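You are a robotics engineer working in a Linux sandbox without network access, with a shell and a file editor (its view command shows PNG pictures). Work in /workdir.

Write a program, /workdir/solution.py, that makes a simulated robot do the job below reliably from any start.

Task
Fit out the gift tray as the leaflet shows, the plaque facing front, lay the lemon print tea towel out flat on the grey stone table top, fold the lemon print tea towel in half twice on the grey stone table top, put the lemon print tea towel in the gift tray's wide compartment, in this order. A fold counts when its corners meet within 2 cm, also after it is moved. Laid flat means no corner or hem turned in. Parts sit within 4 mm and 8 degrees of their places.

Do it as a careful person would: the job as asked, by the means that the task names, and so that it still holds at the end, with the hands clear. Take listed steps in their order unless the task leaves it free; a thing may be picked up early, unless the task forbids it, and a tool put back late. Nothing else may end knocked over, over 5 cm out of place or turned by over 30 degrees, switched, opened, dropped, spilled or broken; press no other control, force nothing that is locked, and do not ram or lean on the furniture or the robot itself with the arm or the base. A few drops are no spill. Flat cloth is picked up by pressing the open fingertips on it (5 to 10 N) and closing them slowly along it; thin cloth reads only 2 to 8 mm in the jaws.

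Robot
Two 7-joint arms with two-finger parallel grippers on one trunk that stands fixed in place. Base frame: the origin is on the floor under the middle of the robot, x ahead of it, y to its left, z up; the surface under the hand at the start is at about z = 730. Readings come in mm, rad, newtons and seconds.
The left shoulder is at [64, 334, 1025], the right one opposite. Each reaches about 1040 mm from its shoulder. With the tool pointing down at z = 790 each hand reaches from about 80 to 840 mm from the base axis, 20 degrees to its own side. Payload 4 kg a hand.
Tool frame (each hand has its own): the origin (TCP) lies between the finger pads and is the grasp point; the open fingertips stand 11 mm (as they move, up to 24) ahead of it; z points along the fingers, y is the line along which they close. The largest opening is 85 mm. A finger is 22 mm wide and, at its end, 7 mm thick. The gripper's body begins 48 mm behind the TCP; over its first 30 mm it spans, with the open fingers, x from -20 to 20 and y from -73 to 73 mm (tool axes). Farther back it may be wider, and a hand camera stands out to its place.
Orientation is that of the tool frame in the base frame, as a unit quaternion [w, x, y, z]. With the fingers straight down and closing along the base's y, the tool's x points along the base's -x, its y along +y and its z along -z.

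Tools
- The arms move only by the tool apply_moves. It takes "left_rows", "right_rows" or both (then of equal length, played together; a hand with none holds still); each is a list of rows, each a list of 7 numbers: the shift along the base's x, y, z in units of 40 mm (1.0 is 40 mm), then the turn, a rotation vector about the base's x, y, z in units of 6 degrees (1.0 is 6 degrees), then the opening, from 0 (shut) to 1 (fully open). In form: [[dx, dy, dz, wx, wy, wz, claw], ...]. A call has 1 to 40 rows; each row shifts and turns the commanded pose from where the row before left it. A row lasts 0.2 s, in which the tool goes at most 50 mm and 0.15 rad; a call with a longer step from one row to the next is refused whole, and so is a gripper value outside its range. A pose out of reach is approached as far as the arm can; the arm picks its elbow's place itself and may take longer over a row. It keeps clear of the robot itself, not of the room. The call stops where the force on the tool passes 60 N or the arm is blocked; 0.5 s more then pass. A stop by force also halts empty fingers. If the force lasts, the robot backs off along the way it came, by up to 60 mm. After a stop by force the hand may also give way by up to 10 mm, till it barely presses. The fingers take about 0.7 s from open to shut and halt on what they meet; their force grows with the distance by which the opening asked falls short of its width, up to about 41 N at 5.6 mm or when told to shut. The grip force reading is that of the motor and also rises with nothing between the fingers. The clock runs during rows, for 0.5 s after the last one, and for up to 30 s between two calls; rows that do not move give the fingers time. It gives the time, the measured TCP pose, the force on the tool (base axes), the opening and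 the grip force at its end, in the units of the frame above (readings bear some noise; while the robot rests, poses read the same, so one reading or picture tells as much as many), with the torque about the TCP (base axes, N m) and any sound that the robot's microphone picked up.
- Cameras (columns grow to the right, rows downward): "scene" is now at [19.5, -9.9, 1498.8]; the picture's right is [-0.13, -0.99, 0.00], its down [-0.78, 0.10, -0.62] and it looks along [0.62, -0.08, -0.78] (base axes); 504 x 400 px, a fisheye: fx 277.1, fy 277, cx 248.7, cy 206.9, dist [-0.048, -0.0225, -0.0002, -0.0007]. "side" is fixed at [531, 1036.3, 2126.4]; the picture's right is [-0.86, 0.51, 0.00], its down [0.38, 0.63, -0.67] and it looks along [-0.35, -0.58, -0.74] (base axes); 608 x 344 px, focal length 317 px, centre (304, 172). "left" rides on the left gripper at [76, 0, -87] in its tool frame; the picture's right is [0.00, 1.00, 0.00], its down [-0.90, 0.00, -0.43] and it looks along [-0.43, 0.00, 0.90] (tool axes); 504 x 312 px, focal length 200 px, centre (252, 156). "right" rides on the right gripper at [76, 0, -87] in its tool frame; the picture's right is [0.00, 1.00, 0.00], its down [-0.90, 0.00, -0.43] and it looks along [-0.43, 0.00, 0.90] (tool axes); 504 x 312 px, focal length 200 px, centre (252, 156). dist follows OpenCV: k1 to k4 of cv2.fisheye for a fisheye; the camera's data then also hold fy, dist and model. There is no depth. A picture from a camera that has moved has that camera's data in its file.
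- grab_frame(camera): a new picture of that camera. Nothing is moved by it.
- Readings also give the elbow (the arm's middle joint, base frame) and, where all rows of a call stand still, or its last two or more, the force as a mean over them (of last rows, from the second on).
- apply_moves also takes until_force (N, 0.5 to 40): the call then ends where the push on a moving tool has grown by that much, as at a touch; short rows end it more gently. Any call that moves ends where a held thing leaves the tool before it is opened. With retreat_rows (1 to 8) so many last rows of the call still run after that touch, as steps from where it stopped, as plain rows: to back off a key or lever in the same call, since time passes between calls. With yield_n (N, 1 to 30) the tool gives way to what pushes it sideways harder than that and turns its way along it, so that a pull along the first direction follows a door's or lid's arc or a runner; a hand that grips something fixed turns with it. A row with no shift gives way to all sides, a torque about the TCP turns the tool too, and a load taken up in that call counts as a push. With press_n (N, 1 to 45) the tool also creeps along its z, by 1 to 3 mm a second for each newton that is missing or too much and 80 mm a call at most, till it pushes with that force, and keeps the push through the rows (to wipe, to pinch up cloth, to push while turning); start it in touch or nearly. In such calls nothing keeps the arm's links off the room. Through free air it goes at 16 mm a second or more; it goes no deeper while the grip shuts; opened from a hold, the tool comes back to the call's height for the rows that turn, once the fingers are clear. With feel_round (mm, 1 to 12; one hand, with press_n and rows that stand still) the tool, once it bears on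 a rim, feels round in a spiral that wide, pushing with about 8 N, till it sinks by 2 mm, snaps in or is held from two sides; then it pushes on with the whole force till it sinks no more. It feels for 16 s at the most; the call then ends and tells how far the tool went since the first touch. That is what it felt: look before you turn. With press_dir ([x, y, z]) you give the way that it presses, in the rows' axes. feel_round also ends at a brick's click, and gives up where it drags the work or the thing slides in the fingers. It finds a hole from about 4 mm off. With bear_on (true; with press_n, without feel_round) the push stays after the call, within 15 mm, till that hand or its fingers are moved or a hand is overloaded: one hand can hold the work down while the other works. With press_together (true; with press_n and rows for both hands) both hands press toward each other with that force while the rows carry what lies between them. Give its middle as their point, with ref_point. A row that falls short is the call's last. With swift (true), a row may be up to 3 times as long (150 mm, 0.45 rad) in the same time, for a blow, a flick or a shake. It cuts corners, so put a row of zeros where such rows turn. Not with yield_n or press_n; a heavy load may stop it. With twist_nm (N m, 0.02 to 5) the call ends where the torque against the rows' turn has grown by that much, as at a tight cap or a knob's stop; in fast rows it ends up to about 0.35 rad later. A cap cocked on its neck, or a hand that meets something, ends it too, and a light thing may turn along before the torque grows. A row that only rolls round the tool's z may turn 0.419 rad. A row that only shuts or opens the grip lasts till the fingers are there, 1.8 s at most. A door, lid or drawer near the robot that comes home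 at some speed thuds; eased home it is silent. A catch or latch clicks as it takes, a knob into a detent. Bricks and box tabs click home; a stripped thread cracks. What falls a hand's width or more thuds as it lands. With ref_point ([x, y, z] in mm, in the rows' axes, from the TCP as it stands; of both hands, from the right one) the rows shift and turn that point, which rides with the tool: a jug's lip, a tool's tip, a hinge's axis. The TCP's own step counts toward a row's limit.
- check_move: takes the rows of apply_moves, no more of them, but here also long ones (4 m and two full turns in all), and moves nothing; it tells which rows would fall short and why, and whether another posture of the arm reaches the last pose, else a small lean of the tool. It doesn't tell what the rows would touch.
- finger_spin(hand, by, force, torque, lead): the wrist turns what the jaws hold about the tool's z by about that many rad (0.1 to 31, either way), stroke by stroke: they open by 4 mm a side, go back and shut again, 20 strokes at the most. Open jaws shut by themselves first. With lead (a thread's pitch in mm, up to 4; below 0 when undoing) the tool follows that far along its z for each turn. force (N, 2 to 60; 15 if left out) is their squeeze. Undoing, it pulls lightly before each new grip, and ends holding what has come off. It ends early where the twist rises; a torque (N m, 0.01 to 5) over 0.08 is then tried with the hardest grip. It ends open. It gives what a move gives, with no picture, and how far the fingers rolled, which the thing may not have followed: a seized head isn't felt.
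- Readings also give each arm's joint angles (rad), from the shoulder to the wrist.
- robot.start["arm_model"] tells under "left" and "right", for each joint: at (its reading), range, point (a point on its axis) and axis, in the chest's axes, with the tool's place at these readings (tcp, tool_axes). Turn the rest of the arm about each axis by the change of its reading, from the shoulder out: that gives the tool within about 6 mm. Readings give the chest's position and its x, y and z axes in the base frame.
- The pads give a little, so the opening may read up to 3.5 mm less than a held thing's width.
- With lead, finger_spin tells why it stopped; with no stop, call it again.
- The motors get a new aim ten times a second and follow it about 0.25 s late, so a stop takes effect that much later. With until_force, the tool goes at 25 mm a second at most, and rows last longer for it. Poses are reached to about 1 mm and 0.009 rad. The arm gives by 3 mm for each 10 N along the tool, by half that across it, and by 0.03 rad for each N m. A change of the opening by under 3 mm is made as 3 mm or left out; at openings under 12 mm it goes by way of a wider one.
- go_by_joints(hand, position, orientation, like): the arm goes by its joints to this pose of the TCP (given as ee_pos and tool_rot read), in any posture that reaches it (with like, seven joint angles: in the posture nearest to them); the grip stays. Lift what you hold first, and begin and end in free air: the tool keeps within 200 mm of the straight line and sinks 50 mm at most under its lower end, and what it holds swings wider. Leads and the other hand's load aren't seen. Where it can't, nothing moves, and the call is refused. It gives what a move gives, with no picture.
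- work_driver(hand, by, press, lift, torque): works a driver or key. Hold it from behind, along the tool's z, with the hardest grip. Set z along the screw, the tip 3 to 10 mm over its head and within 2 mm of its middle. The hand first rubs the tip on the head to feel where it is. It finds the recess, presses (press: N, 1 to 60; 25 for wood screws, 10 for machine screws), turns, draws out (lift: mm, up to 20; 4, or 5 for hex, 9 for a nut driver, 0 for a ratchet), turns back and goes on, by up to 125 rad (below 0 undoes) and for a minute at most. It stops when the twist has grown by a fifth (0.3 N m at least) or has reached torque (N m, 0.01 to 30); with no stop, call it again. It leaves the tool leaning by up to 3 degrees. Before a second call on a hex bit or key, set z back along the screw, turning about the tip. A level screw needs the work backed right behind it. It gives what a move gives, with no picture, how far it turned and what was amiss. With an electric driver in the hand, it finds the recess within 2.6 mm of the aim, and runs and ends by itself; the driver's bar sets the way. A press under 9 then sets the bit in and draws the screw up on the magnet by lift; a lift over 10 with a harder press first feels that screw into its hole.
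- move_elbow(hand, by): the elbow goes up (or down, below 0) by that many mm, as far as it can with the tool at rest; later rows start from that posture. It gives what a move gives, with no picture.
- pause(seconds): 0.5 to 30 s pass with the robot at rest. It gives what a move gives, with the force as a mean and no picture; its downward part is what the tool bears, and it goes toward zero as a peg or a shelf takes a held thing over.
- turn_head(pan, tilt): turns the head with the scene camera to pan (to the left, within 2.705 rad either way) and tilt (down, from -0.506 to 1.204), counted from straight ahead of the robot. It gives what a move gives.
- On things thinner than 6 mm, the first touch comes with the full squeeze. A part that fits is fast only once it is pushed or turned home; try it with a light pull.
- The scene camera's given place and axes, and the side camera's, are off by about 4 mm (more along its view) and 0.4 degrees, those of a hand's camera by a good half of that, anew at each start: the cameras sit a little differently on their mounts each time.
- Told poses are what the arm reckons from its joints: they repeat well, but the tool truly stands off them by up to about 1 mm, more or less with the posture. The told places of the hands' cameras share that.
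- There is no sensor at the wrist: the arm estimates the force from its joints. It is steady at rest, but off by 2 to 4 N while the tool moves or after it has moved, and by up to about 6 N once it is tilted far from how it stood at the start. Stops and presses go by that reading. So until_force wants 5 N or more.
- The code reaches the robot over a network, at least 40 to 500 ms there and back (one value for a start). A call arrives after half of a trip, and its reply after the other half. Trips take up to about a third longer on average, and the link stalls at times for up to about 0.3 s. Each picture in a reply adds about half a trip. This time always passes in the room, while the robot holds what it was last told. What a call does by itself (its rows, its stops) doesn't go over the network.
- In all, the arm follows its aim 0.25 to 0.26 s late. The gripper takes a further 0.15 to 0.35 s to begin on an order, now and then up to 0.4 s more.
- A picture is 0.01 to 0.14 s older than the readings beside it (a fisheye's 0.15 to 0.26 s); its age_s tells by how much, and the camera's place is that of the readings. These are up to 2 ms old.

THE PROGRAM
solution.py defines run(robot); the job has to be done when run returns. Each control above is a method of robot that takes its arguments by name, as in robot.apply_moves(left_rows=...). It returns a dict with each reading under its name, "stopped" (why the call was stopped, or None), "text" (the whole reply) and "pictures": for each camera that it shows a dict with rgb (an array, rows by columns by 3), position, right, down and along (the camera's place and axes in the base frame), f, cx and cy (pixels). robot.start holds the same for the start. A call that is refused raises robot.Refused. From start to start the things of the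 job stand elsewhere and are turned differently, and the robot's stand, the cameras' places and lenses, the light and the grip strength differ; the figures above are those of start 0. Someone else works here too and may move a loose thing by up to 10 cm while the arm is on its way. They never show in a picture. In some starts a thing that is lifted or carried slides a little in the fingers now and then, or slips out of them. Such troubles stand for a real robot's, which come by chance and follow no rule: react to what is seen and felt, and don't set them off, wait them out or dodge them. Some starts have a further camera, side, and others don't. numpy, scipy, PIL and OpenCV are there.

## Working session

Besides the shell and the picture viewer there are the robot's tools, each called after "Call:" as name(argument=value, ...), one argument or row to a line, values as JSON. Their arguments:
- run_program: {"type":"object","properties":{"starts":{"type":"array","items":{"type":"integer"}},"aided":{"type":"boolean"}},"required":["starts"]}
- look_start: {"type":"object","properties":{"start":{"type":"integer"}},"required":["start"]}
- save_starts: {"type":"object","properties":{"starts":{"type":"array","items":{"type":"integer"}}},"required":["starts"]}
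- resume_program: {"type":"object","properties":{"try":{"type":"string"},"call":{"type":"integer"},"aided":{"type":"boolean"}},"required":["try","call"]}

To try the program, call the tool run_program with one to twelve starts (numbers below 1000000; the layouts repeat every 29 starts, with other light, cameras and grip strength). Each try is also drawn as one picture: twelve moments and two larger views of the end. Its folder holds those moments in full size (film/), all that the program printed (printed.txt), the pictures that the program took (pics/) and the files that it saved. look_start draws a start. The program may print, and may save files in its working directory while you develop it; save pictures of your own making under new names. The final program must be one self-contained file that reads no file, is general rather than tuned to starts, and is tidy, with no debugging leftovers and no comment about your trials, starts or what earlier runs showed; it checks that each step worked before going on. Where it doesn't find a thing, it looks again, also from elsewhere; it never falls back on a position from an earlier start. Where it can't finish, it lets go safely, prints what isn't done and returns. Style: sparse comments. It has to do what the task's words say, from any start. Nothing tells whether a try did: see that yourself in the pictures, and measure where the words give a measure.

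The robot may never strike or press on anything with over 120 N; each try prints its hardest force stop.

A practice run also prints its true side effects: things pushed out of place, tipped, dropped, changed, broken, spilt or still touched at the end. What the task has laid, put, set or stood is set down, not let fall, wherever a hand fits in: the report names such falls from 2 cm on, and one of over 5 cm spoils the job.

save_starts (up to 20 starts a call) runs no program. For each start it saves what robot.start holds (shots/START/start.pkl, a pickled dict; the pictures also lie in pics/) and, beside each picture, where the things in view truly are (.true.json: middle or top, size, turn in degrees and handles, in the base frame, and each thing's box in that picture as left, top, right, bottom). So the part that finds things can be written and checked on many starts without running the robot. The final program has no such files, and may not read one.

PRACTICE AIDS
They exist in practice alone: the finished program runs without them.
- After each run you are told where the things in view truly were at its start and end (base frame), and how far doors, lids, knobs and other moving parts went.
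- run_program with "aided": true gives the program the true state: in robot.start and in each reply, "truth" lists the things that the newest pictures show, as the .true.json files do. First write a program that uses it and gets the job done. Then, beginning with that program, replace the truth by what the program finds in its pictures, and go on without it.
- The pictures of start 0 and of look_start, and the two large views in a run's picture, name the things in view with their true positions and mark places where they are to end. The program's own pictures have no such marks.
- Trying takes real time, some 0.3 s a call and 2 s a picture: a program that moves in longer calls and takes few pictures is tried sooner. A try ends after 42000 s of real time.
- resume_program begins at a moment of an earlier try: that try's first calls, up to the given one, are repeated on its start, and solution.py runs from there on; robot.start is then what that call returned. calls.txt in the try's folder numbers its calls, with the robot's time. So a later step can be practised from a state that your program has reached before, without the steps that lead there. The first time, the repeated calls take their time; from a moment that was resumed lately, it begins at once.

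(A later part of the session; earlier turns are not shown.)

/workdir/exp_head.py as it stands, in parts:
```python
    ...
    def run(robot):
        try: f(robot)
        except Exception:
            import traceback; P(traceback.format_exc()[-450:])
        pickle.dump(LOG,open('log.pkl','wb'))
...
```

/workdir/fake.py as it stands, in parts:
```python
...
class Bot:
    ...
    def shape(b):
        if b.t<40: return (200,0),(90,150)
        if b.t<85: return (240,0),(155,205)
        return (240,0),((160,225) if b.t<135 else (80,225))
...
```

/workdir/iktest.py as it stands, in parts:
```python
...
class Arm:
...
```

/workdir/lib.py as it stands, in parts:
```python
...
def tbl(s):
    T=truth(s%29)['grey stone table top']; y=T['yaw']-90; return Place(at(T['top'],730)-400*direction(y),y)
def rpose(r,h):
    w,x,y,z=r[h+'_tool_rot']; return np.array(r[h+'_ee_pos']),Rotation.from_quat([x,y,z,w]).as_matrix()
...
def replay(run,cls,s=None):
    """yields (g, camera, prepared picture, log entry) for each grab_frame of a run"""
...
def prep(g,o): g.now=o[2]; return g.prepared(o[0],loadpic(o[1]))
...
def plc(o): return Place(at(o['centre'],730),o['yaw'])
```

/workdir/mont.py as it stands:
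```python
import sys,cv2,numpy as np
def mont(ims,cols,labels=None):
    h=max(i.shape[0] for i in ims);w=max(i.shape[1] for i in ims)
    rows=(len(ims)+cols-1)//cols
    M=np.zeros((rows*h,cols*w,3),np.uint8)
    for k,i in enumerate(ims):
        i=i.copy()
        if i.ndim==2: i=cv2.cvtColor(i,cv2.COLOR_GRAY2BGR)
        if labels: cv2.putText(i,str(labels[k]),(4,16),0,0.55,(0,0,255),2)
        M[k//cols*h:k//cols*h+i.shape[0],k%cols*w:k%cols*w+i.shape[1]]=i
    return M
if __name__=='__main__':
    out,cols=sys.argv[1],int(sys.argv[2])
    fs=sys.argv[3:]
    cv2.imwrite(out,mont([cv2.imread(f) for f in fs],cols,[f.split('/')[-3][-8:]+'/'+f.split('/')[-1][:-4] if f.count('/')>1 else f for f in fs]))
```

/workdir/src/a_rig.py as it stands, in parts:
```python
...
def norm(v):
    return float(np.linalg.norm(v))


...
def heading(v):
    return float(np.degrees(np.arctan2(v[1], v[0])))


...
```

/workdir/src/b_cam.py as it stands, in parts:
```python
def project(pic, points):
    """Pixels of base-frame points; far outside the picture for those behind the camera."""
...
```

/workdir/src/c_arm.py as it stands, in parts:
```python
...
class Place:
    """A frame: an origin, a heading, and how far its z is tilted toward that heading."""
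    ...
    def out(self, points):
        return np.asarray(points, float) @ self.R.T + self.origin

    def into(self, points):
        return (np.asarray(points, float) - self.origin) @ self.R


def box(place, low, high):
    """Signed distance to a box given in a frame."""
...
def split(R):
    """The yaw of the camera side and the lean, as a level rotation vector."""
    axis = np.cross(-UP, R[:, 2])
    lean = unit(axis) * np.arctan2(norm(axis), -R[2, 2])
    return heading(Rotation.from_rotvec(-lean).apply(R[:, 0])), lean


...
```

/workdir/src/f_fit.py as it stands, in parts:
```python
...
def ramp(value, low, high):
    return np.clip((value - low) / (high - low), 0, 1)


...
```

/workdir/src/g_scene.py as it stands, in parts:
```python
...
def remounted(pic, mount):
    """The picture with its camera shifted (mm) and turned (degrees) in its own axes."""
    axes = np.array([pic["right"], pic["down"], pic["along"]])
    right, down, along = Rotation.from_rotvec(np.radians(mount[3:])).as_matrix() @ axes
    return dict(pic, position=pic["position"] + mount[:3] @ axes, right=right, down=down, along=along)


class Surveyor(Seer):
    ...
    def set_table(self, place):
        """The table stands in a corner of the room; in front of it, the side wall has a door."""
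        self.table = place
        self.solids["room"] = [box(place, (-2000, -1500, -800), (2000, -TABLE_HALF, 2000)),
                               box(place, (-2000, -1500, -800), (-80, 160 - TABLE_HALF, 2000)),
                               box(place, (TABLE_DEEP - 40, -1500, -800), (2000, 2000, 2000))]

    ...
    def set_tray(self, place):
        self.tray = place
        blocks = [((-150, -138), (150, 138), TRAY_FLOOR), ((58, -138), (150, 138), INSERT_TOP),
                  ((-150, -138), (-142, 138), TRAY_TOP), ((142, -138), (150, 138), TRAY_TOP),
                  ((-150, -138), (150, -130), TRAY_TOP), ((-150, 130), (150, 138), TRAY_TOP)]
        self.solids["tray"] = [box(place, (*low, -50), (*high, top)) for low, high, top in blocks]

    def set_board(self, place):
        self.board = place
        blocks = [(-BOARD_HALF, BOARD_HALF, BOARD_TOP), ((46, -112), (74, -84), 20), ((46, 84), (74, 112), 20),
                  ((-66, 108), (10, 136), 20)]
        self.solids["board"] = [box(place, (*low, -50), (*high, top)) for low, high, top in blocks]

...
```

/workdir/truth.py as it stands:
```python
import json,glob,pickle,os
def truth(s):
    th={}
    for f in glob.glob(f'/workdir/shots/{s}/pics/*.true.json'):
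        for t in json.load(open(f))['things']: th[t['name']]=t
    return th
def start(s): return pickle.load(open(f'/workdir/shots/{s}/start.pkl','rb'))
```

```bash
cd /workdir && cat > t9.py <<'E'
from lib import *
def show(s,idx):
    L=pickle.load(open(f'/workdir/runs/014_start{s}/log.pkl','rb')); tb=tbl(s)
    for i in idx:
        e=L[i-1]; r=e[2]
        if 'right_ee_pos' not in r: continue
        p,R=rpose(r,'right'); y,l=split(R)
        print(s,i,e[0][:5],len(e[1].get('right_rows',[])),'t%.1f'%r['time'],p.round(),'yaw %.0f lean %.0f->%.0f'%(y,np.degrees(norm(l)),heading(R[:,2])),np.round(r['right_joint angles'],1),np.round(r['right_elbow']),(r['stopped'] or '')[8:110])
show(11,(54,55,56)); show(21,(66,67)); show(27,(31,32,33))
show(1,(52,53,54,55,56,57,58,59,60,61)); show(28,(56,57)); show(24,(39,40,41,42,43,45,46,47,48,147,148,149))
m=start(0)['arm_model']['right']; print(m['range'])
E
python3 t9.py
```

```text
11 54 apply 1 t117.5 [552. -68. 800.] yaw 96 lean 30->-84 [ 0.6  1.1 -0.2  1.1  0.6  1.4  0.7] [ 364. -122. 1228.] 
11 55 apply 2 t118.4 [552. -67. 825.] yaw 96 lean 30->-84 [ 0.6  1.  -0.2  1.   0.6  1.5  0.7] [ 359. -126. 1240.] 
11 56 apply 26 t122.9 [ 511. -752.  889.] yaw 83 lean 30->-93 [-0.6  0.7 -0.1  1.5  0.7  0.8  1.5] [ 290. -485. 1341.] in row 20 (right hand): the held thing left the tool; the commanded pose is now the measured one
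21 66 apply 1 t123.4 [455. 270. 780.] yaw 36 lean 10->36 [ 0.9  1.2 -0.3  0.8  0.4  1.  -0.6] [ 304.  -34. 1198.] 
21 67 apply 2 t124.7 [456. 271. 804.] yaw 36 lean 10->36 [ 0.9  1.1 -0.3  0.8  0.4  1.1 -0.6] [ 300.  -38. 1209.] in row 2 (right hand): the held thing left the tool; the commanded pose is now the measured one
27 31 apply 1 t70.2 [405. 176. 782.] yaw -4 lean 0->-119 [ 0.9  1.  -0.2  1.2  0.2  1.  -1.2] [ 286.  -62. 1257.] 
27 32 apply 2 t71.6 [406. 177. 808.] yaw -4 lean 0->-92 [ 0.9  1.  -0.2  1.1  0.2  1.1 -1.2] [ 284.  -70. 1268.] 
27 33 apply 23 t72.8 [406. 172. 888.] yaw -4 lean 0->-119 [ 0.9  0.9 -0.2  1.1  0.2  1.2 -1.1] [ 269.  -90. 1300.] in row 3 (right hand): the held thing left the tool; the commanded pose is now the measured one
1 52 apply 1 t112.6 [ 557. -494.  795.] yaw -110 lean 50->-110 [ 0.2  1.1  0.3  1.3  0.6  1.2 -2.3] [ 422. -246. 1222.] in row 1 (right hand): the force on the tool changed by as much as was asked; the commanded pose now l
1 53 apply 1 t114.0 [ 557. -494.  795.] yaw -110 lean 50->-110 [ 0.2  1.1  0.3  1.3  0.6  1.2 -2.3] [ 422. -246. 1222.] 
1 54 apply 7 t116.1 [ 554. -500.  799.] yaw -110 lean 0->91 [-0.4  0.8 -0.2  1.5  0.2  0.8 -1.7] [ 327. -461. 1322.] 
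1 55 apply 1 t117.1 [ 554. -502.  799.] yaw -110 lean 0->-172 [-0.4  0.8 -0.2  1.5  0.2  0.8 -1.7] [ 328. -460. 1322.] 
1 56 apply 1 t118.0 [ 554. -502.  799.] yaw -110 lean 0->-37 [-0.4  0.8 -0.2  1.6  0.2  0.8 -1.7] [ 327. -459. 1323.] 
1 57 apply 1 t119.6 [ 554. -501.  799.] yaw -110 lean 0->-55 [-0.4  0.8 -0.2  1.6  0.2  0.8 -1.7] [ 327. -459. 1323.] 
1 58 apply 19 t124.4 [ 419. -553.  891.] yaw -28 lean 0->-131 [-0.9  0.5 -0.5  1.8  0.3  0.9 -0.3] [ 177. -499. 1392.] in row 17 (right hand): the arm was blocked (upper arm on something outside); the commanded pose is no
1 59 apply 1 t125.4 [ 425. -529.  910.] yaw -28 lean 0->-138 [-0.9  0.5 -0.6  1.8  0.3  1.  -0.3] [ 174. -481. 1401.] 
1 60 move_ 0 t126.8 [ 426. -529.  910.] yaw -28 lean 0->-131 [-0.8  0.4 -0.4  1.8  0.2  0.9 -0.2] [ 182. -460. 1406.] 
1 61 apply 4 t128.3 [ 384. -578.  851.] yaw -14 lean 0->-123 [-0.9  0.5 -0.4  1.9  0.3  0.8  0.1] [ 181. -505. 1388.] 
28 56 apply 1 t109.3 [ 466. -385.  800.] yaw -70 lean 0->-69 [-0.3  0.6 -0.3  2.   0.3  0.6 -1.4] [ 290. -411. 1368.] 
28 57 apply 25 t115.8 [ 548. -552.  908.] yaw 75 lean 2->-59 [-0.9  0.8 -0.9  1.4  0.7  1.2  1.2] [ 246. -566. 1319.] in row 25 (right hand): the arm was blocked (upper arm on something outside); the commanded pose is no
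24 39 apply 1 t98.4 [ 356. -834.  939.] yaw 5 lean 15->5 [-1.3  0.7 -0.2  1.3 -0.1  1.1  1.3] [ 129. -588. 1350.] 
24 40 apply 3 t99.7 [ 352. -862.  923.] yaw 4 lean 15->5 [-1.3  0.8 -0.2  1.2 -0.1  1.1  1.3] [ 132. -609. 1331.] 
24 42 apply 29 t106.7 [407. -19. 804.] yaw 4 lean 50->4 [ 0.7  1.  -0.8  2.3 -1.2 -1.4  0.3] [ 343. -119. 1254.] 
24 43 move_ 0 t108.7 [407. -20. 805.] yaw 4 lean 50->4 [ 1.   0.8 -0.3  2.3 -1.2 -1.   0.1] [ 229.  -73. 1311.] 
24 45 apply 21 t114.2 [496.   2. 890.] yaw 81 lean 19->-68 [ 0.3  1.3 -1.6  1.2 -1.7 -2.   3.1] [ 449. -218. 1140.] 
24 46 apply 1 t115.1 [495. -23. 910.] yaw 81 lean 19->-67 [ 0.2  1.3 -1.6  1.3 -1.7 -2.   3.1] [ 448. -243. 1163.] 
24 47 move_ 0 t116.2 [495. -23. 911.] yaw 81 lean 19->-68 [ 0.3  1.3 -1.6  1.3 -1.7 -2.   3.1] [ 448. -243. 1163.] 
24 48 apply 6 t117.3 [495. -22. 909.] yaw 82 lean 19->-69 [ 0.3  1.3 -1.7  1.3 -1.7 -2.1  3.1] [ 454. -237. 1141.] 
24 147 apply 1 t302.4 [291.  21. 788.] yaw -33 lean 10->148 [ 0.5  0.7 -0.5  1.9 -2.8 -0.6  1.4] [ 308. -200. 1339.] 
24 148 apply 2 t303.5 [292.  21. 812.] yaw -33 lean 10->148 [ 0.4  0.7 -0.6  1.9 -2.8 -0.7  1.4] [ 305. -219. 1348.] 
24 149 apply 27 t308.8 [ 396. -663.  890.] yaw 13 lean 8->-149 [-1.3  1.4 -1.9  1.6 -1.7 -2.1  3.1] [ 156. -736. 1085.] 
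[[-3.05433, 3.05433], [-2.19911, 2.19911], [-3.05433, 3.05433], [0.03491, 2.53073], [-3.05433, 3.05433], [-2.04204, 2.04204], [-3.05433, 3.05433]]
```

```bash
cd /workdir && ls runs/014_start28/film | head -20 | tr '\n' ' '; python3 - <<'E'
from lib import *
fs=sorted(glob.glob('runs/014_start28/pics/*scene.png'))[-1:]+sorted(glob.glob('runs/014_start28/film/*.png'))[4:5]+glob.glob('runs/014_start1/pics/000_side.png')+sorted(glob.glob('runs/014_start24/pics/*scene.png'))[-1:]
ims=[cv2.imread(f) for f in fs]; print([i.shape for i in ims])
cv2.imwrite('v/a.png',mont([cv2.resize(i,None,fx=700/i.shape[1],fy=700/i.shape[1],interpolation=cv2.INTER_CUBIC) for i in ims],2))
E
```

```text
00_0s.png 01_17s.png 02_32s.png 03_52s.png 04_68s.png 05_98s.png 06_116s.png 07_152s.png 08_181s.png 09_214s.png 10_281s.png 11_317s.png [(400, 504, 3), (400, 640, 3), (344, 608, 3), (400, 504, 3)]
```

View /workdir/v/a.png

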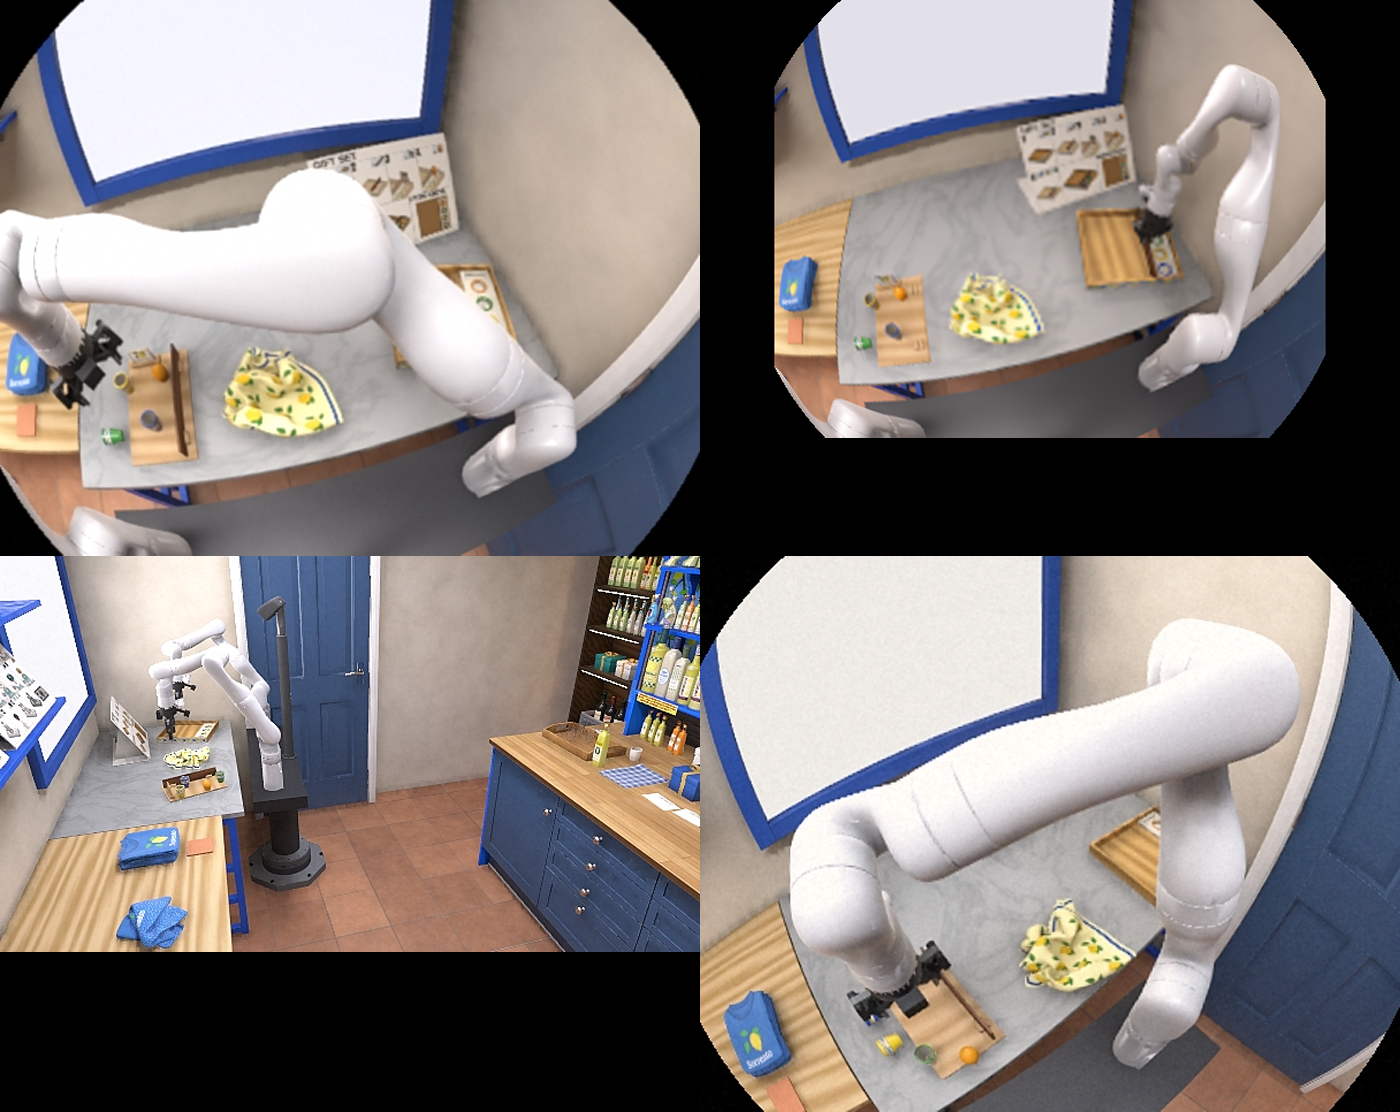

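```bash
cd /workdir && cat > t9.py <<'E'
from lib import *
A=[];B=[]
for d in sorted(glob.glob('runs/0*')):
    if not os.path.exists(d+'/log.pkl'): continue
    s=int(d.split('start')[1]); tb=tbl(s); sh=Arm('right',start(s%29)).shoulder
    try: L=pickle.load(open(d+'/log.pkl','rb'))
    except Exception: continue
    for i,e in enumerate(L):
        r=e[2]
        if 'right_elbow' not in r: continue
        seg=tb.into(np.linspace(sh,r['right_elbow'],15))
        (B if 'upper arm on something outside' in (r.get('stopped') or '') else A).append((d[5:],i+1,seg))
for b in B: print(b[0],b[1],b[2][0].round(),b[2][-1].round())
SA=np.array([a[2] for a in A]); SB=np.array([b[2] for b in B]); O=Place([0,0,0],0)
for u0 in (-120,-80,-60,-40,-20,0,20):
  for v0 in (-460,-500):
    f=box(O,(-2000,-1500,-800),(u0,v0,2000)); da=f(SA).min(1); k=np.argsort(da)[:5]
    print(u0,v0,f(SB).min(1).round(),[(A[i][0][:3]+A[i][0][9:],A[i][1],round(da[i])) for i in k])
E
python3 t9.py; cat iktest.py | head -40
```

```text
006_start1 2 [-190. -232.  295.] [-117. -408.  670.]
012_start10 7 [-146. -269.  295.] [-115. -407.  691.]
012_start10 10 [-146. -269.  295.] [-115. -407.  691.]
012_start10 12 [-146. -269.  295.] [-114. -413.  689.]
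014_start1 58 [-190. -232.  295.] [ -82. -406.  662.]
014_start28 57 [-138. -301.  295.] [  56. -530.  589.]
-120 -460 [52. 53. 53. 47. 66. 89.] [('0121', 7, 50), ('01412', 128, 61), ('01412', 127, 62), ('01412', 130, 63), ('01412', 131, 63)]
-120 -500 [ 92.  93.  93.  87. 101. 115.] [('0121', 7, 90), ('0149', 19, 96), ('0141', 61, 97), ('01412', 128, 101), ('01412', 127, 101)]
-80 -460 [52. 53. 53. 47. 54. 59.] [('0149', 19, 42), ('0141', 61, 48), ('0121', 7, 50), ('01410', 21, 50), ('0141', 65, 53)]
-80 -500 [92. 93. 93. 87. 94. 85.] [('0149', 19, 65), ('01410', 21, 72), ('01427', 21, 79), ('01428', 58, 86), ('0141', 65, 87)]
-60 -460 [52. 53. 53. 47. 54. 43.] [('0149', 19, 24), ('01410', 21, 34), ('01427', 21, 40), ('0141', 65, 43), ('01421', 93, 43)]
-60 -500 [92. 93. 93. 87. 94. 70.] [('0149', 19, 55), ('01410', 21, 58), ('01427', 21, 64), ('01428', 58, 71), ('01421', 93, 81)]
-40 -460 [52. 53. 53. 47. 54. 29.] [('0149', 19, 11), ('01410', 21, 18), ('01427', 21, 23), ('01428', 58, 30), ('01421', 93, 38)]
-40 -500 [92. 93. 93. 87. 94. 54.] [('01410', 21, 47), ('0149', 19, 51), ('01427', 21, 54), ('01428', 58, 56), ('01427', 18, 75)]
-20 -460 [52. 53. 53. 47. 54. 14.] [('01410', 21, 3), ('01427', 21, 10), ('0149', 19, 11), ('01428', 58, 16), ('01427', 18, 31)]
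-20 -500 [92. 93. 93. 87. 94. 40.] [('01428', 58, 41), ('01410', 21, 43), ('01427', 21, 49), ('0149', 19, 51), ('01427', 18, 70)]
0 -460 [52. 53. 53. 47. 54.  1.] [('01410', 21, 3), ('01428', 58, 5), ('01427', 21, 9), ('0149', 19, 11), ('01428', 16, 29)]
0 -500 [92. 93. 93. 87. 94. 24.] [('01428', 58, 25), ('01410', 21, 43), ('01427', 21, 49), ('0149', 19, 51), ('01427', 98, 58)]
20 -460 [52. 53. 53. 47. 54. -5.] [('01428', 58, -10), ('01410', 21, 3), ('01427', 21, 9), ('0149', 19, 11), ('01428', 16, 16)]
20 -500 [92. 93. 93. 87. 94.  9.] [('01428', 58, 14), ('01410', 21, 43), ('01427', 98, 44), ('01427', 21, 49), ('0149', 19, 51)]
from lib import *
class Arm:
    def __init__(s,model,chest):
        s.q0=np.array(model['at']);s.pt=np.array(model['point'])+chest;s.ax=np.array(model['axis']);s.ax/=np.linalg.norm(s.ax,axis=1)[:,None]
        s.tcp=np.array(model['tcp'])+chest;s.R0=np.array(model['tool_axes']).T;s.rng=np.array(model['range'])
    def fk(s,q):
        R=np.eye(3);t=np.zeros(3);P=[];A=[]
        for i in range(7):
            P.append(R@s.pt[i]+t);A.append(R@s.ax[i])
            Ri=cv2.Rodrigues(s.ax[i]*(q[i]-s.q0[i]))[0]
            t=R@(s.pt[i]-Ri@s.pt[i])+t;R=R@Ri
        return R@s.tcp+t,R@s.R0,np.array(P),np.array(A)
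    def step(s,q,p,R):
        for _ in range(3):
            x,Rx,P,A=s.fk(q)
            J=np.vstack([np.cross(A,x-P).T/1000,A.T]);e=np.r_[(p-x)/1000,rotvec(R@Rx.T)]
            q=q+J.T@np.linalg.solve(J@J.T+1e-5*np.eye(6),e)
        return q
def swivel(P):
    a=unit(P[5]-P[1]);u=unit(UP-a*a[2]);e=P[3]-P[1]
    return np.degrees(np.arctan2(e@np.cross(a,u),e@u))
if __name__=='__main__':
  for s in (1,8,0):
    d=f'runs/006_start{s}';L=pickle.load(open(d+'/log.pkl','rb'));st=start(s)
    arm=Arm(st['arm_model']['right'],np.array(st['chest position']));q=np.array(st['right_joint angles'])
    print('start',s,q,round(swivel(arm.fk(q)[2])))
    for name,a,r,_ in L:
        if 'right_rows' not in a: continue
        p,R,_,_=arm.fk(q);qq=q.copy()
        for row in a['right_rows']:
            for k in range(2):
                p=p+np.array(row[:3])*20;R=Rotation.from_rotvec(np.radians(row[3:6])*3).as_matrix()@R;qq=arm.step(qq,p,R)
        q=np.array(r['right_joint angles']);x,_,P,_=arm.fk(q)
        if len(a['right_rows'])>3 or s==1: print(len(a['right_rows']),q.round(2),'sw %.0f pred %.0f'%(swivel(P),swivel(arm.fk(qq)[2])),'err %.1f'%norm(x-r['right_ee_pos']),P[3].round(),P[5].round())
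```

```bash
cd /workdir && cat >> lib.py <<'E'
NAMES={'divider':'tray divider','plaque':'gift plaque','candle':'citrus candle','green cup':'green gift cup','yellow cup':'yellow gift cup','blue cup':'blue gift cup'}
def tagged(run,cls=None):
    """(g, tag, prepared picture getter, truth) for the right camera's pictures of an aided tray run"""
    s=int(run.split('start')[1]); g,F=replay(run,cls or Finder); g.set_table(tbl(s)); L=pickle.load(open(f'/workdir/runs/{run}/log.pkl','rb'))
    g.mount=next((e[2]['mount'] for e in L if 'mount' in e[2]),np.zeros(6)); T=dict(truth(s%29))
    for o in F:
        T.update({t['name']:t for t in o[3][2].get('truth',[])})
        if o[0]!='right': continue
        g.set_tray(plc(T['wooden gift tray'])); g.set_board(plc(T['cup board']))
        if 'right' not in g.grey: prep(g,o)
        yield g,o[3][2].get('tag',('',)),(lambda o=o:remounted(prep(g,o),g.mount)),dict(T)
E
cat > t9.py <<'E'
from lib import *
ims=[]
for s in (1,7,10,11,18,21,24,27,28):
    for g,tag,get,T in tagged(f'014_start{s}'):
        if tag[0]=='face':
            pic=get(); o=T['gift plaque']; pl=Place(o['centre'],o['yaw']-90); a=np.arange(-40,40,1/3.5); Z,Y=np.meshgrid(-a,a,indexing='ij')
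            uv=project(pic,pl.out(np.stack([0*Y+2,Y,Z],-1))).astype(np.float32); ims.append(cv2.remap(pic['rgb'],uv,None,cv2.INTER_CUBIC)[...,::-1]); break
for s in (11,):
    for g,tag,get,T in tagged(f'014_start{s}'):
        if tag[0]=='lost': pic=get(); c=project(pic,np.array(T['gift plaque']['centre'])).astype(int); ims.append(cv2.resize(cv2.getRectSubPix(pic['rgb'],(93,93),tuple(map(float,c))),None,fx=3,fy=3)[...,::-1])
cv2.imwrite('v/a.png',mont(ims,5))
E
python3 t9.py
```

```text
(no output)
```

View /workdir/v/a.png

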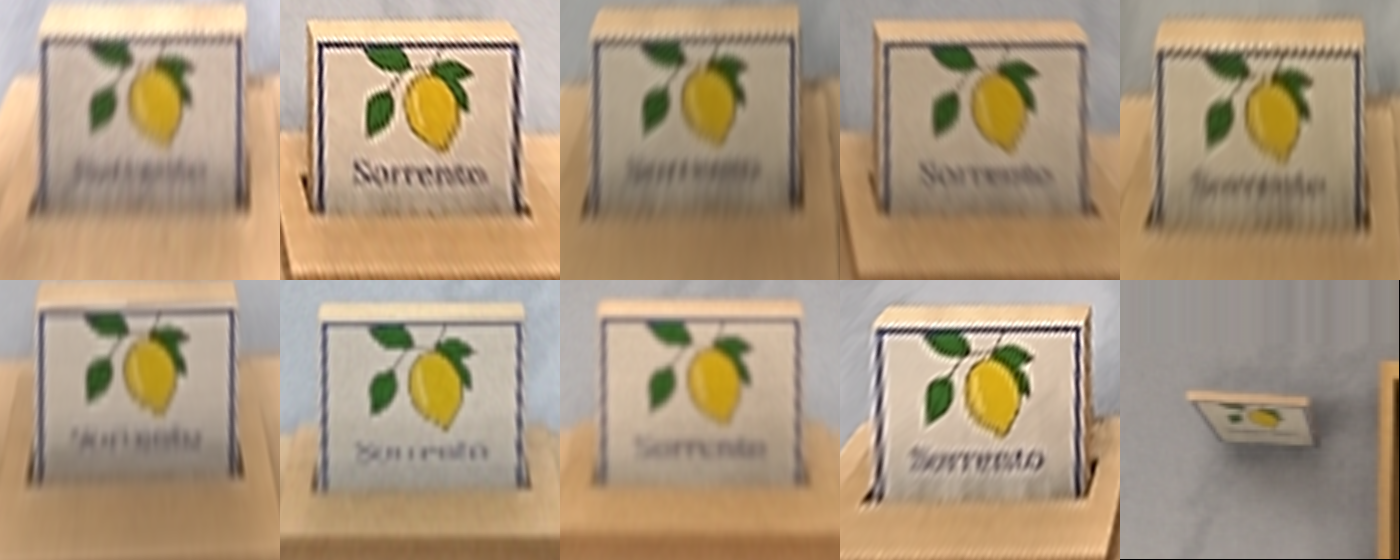

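```bash
cd /workdir && cat > t9.py <<'E'
from lib import *
ims=[]
for s in (1,7,10,11,12,18,21,24,27,28):
    k=0
    for g,tag,get,T in tagged(f'014_start{s}'):
        k+=1
        if k==2 or tag[:2]==('after','divider'):
            pic=get(); o=T['tray divider']; pl=Place(o['centre'],o['yaw']); X,Y=np.meshgrid(np.arange(-28,28,1.),np.arange(-150,150,1.),indexing='ij')
            uv=project(pic,pl.out(np.stack([X,Y,0*X+23],-1))).astype(np.float32); c=cv2.GaussianBlur(pic['colour'],(0,0),.8)+.03; r,gr,b=np.log(c).transpose(2,0,1)
            f=np.stack([ramp(r-gr,0,.5),ramp(r-2*gr+b,-.2,.2)],0)
            ims.append(np.vstack([cv2.remap(pic['rgb'],uv,None,cv2.INTER_CUBIC)[...,::-1]]+[np.repeat((cv2.remap(x,uv,None,cv2.INTER_LINEAR)*255).astype(np.uint8)[...,None],3,2) for x in (f[1],)]))
            m=lambda x,a,b:np.median(cv2.remap(x,uv,None,cv2.INTER_LINEAR)[a:b,30:270]).round(2)
            print(s,'top',m(r-2*gr+b,27,30),m(r-gr,27,30),m(r,27,30),'out',m(r-2*gr+b,0,8),m(r-gr,0,8),m(r,0,8),end=' || ' if k==2 else '\n')
            if k>2: break
cv2.imwrite('v/a.png',mont(ims,4))
E
python3 t9.py
```

```text
1 top 0.07 0.29 -0.35 out -0.08 0.18 -0.12 || 1 top 0.08 0.29 -0.39 out -0.2 0.23 0.07
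7 top 0.06 0.31 -0.34 out -0.08 0.2 0.03 || 7 top 0.09 0.27 -0.5 out -0.16 0.25 -0.15
10 top 0.01 0.28 -0.32 out -0.08 0.2 -0.01 || 10 top 0.06 0.24 -0.42 out -0.19 0.26 0.02
11 top 0.06 0.3 -0.36 out -0.08 0.19 0.03 || 11 top 0.08 0.32 -0.28 out -0.05 0.06 0.13
12 top 0.1 0.3 -0.43 out -0.06 0.17 0.09 || 12 top 0.09 0.28 -0.53 out -0.16 0.21 0.08
18 top 0.03 0.26 -0.38 out -0.1 0.18 0.11 || 18 top 0.06 0.25 -0.56 out -0.17 0.22 0.02
21 top 0.02 0.28 -0.32 out -0.08 0.2 0.01 || 21 top 0.08 0.26 -0.34 out -0.15 0.22 0.13
24 top 0.07 0.3 -0.38 out -0.08 0.19 0.11 || 24 top 0.06 0.28 -0.52 out -0.18 0.23 -0.02
27 top 0.05 0.3 -0.48 out -0.08 0.2 0.09 || 27 top 0.0 0.0 0.0 out 0.0 0.0 0.0
28 top 0.06 0.29 -0.44 out -0.08 0.19 0.01 || 28 top 0.09 0.28 -0.64 out -0.16 0.23 -0.05
```

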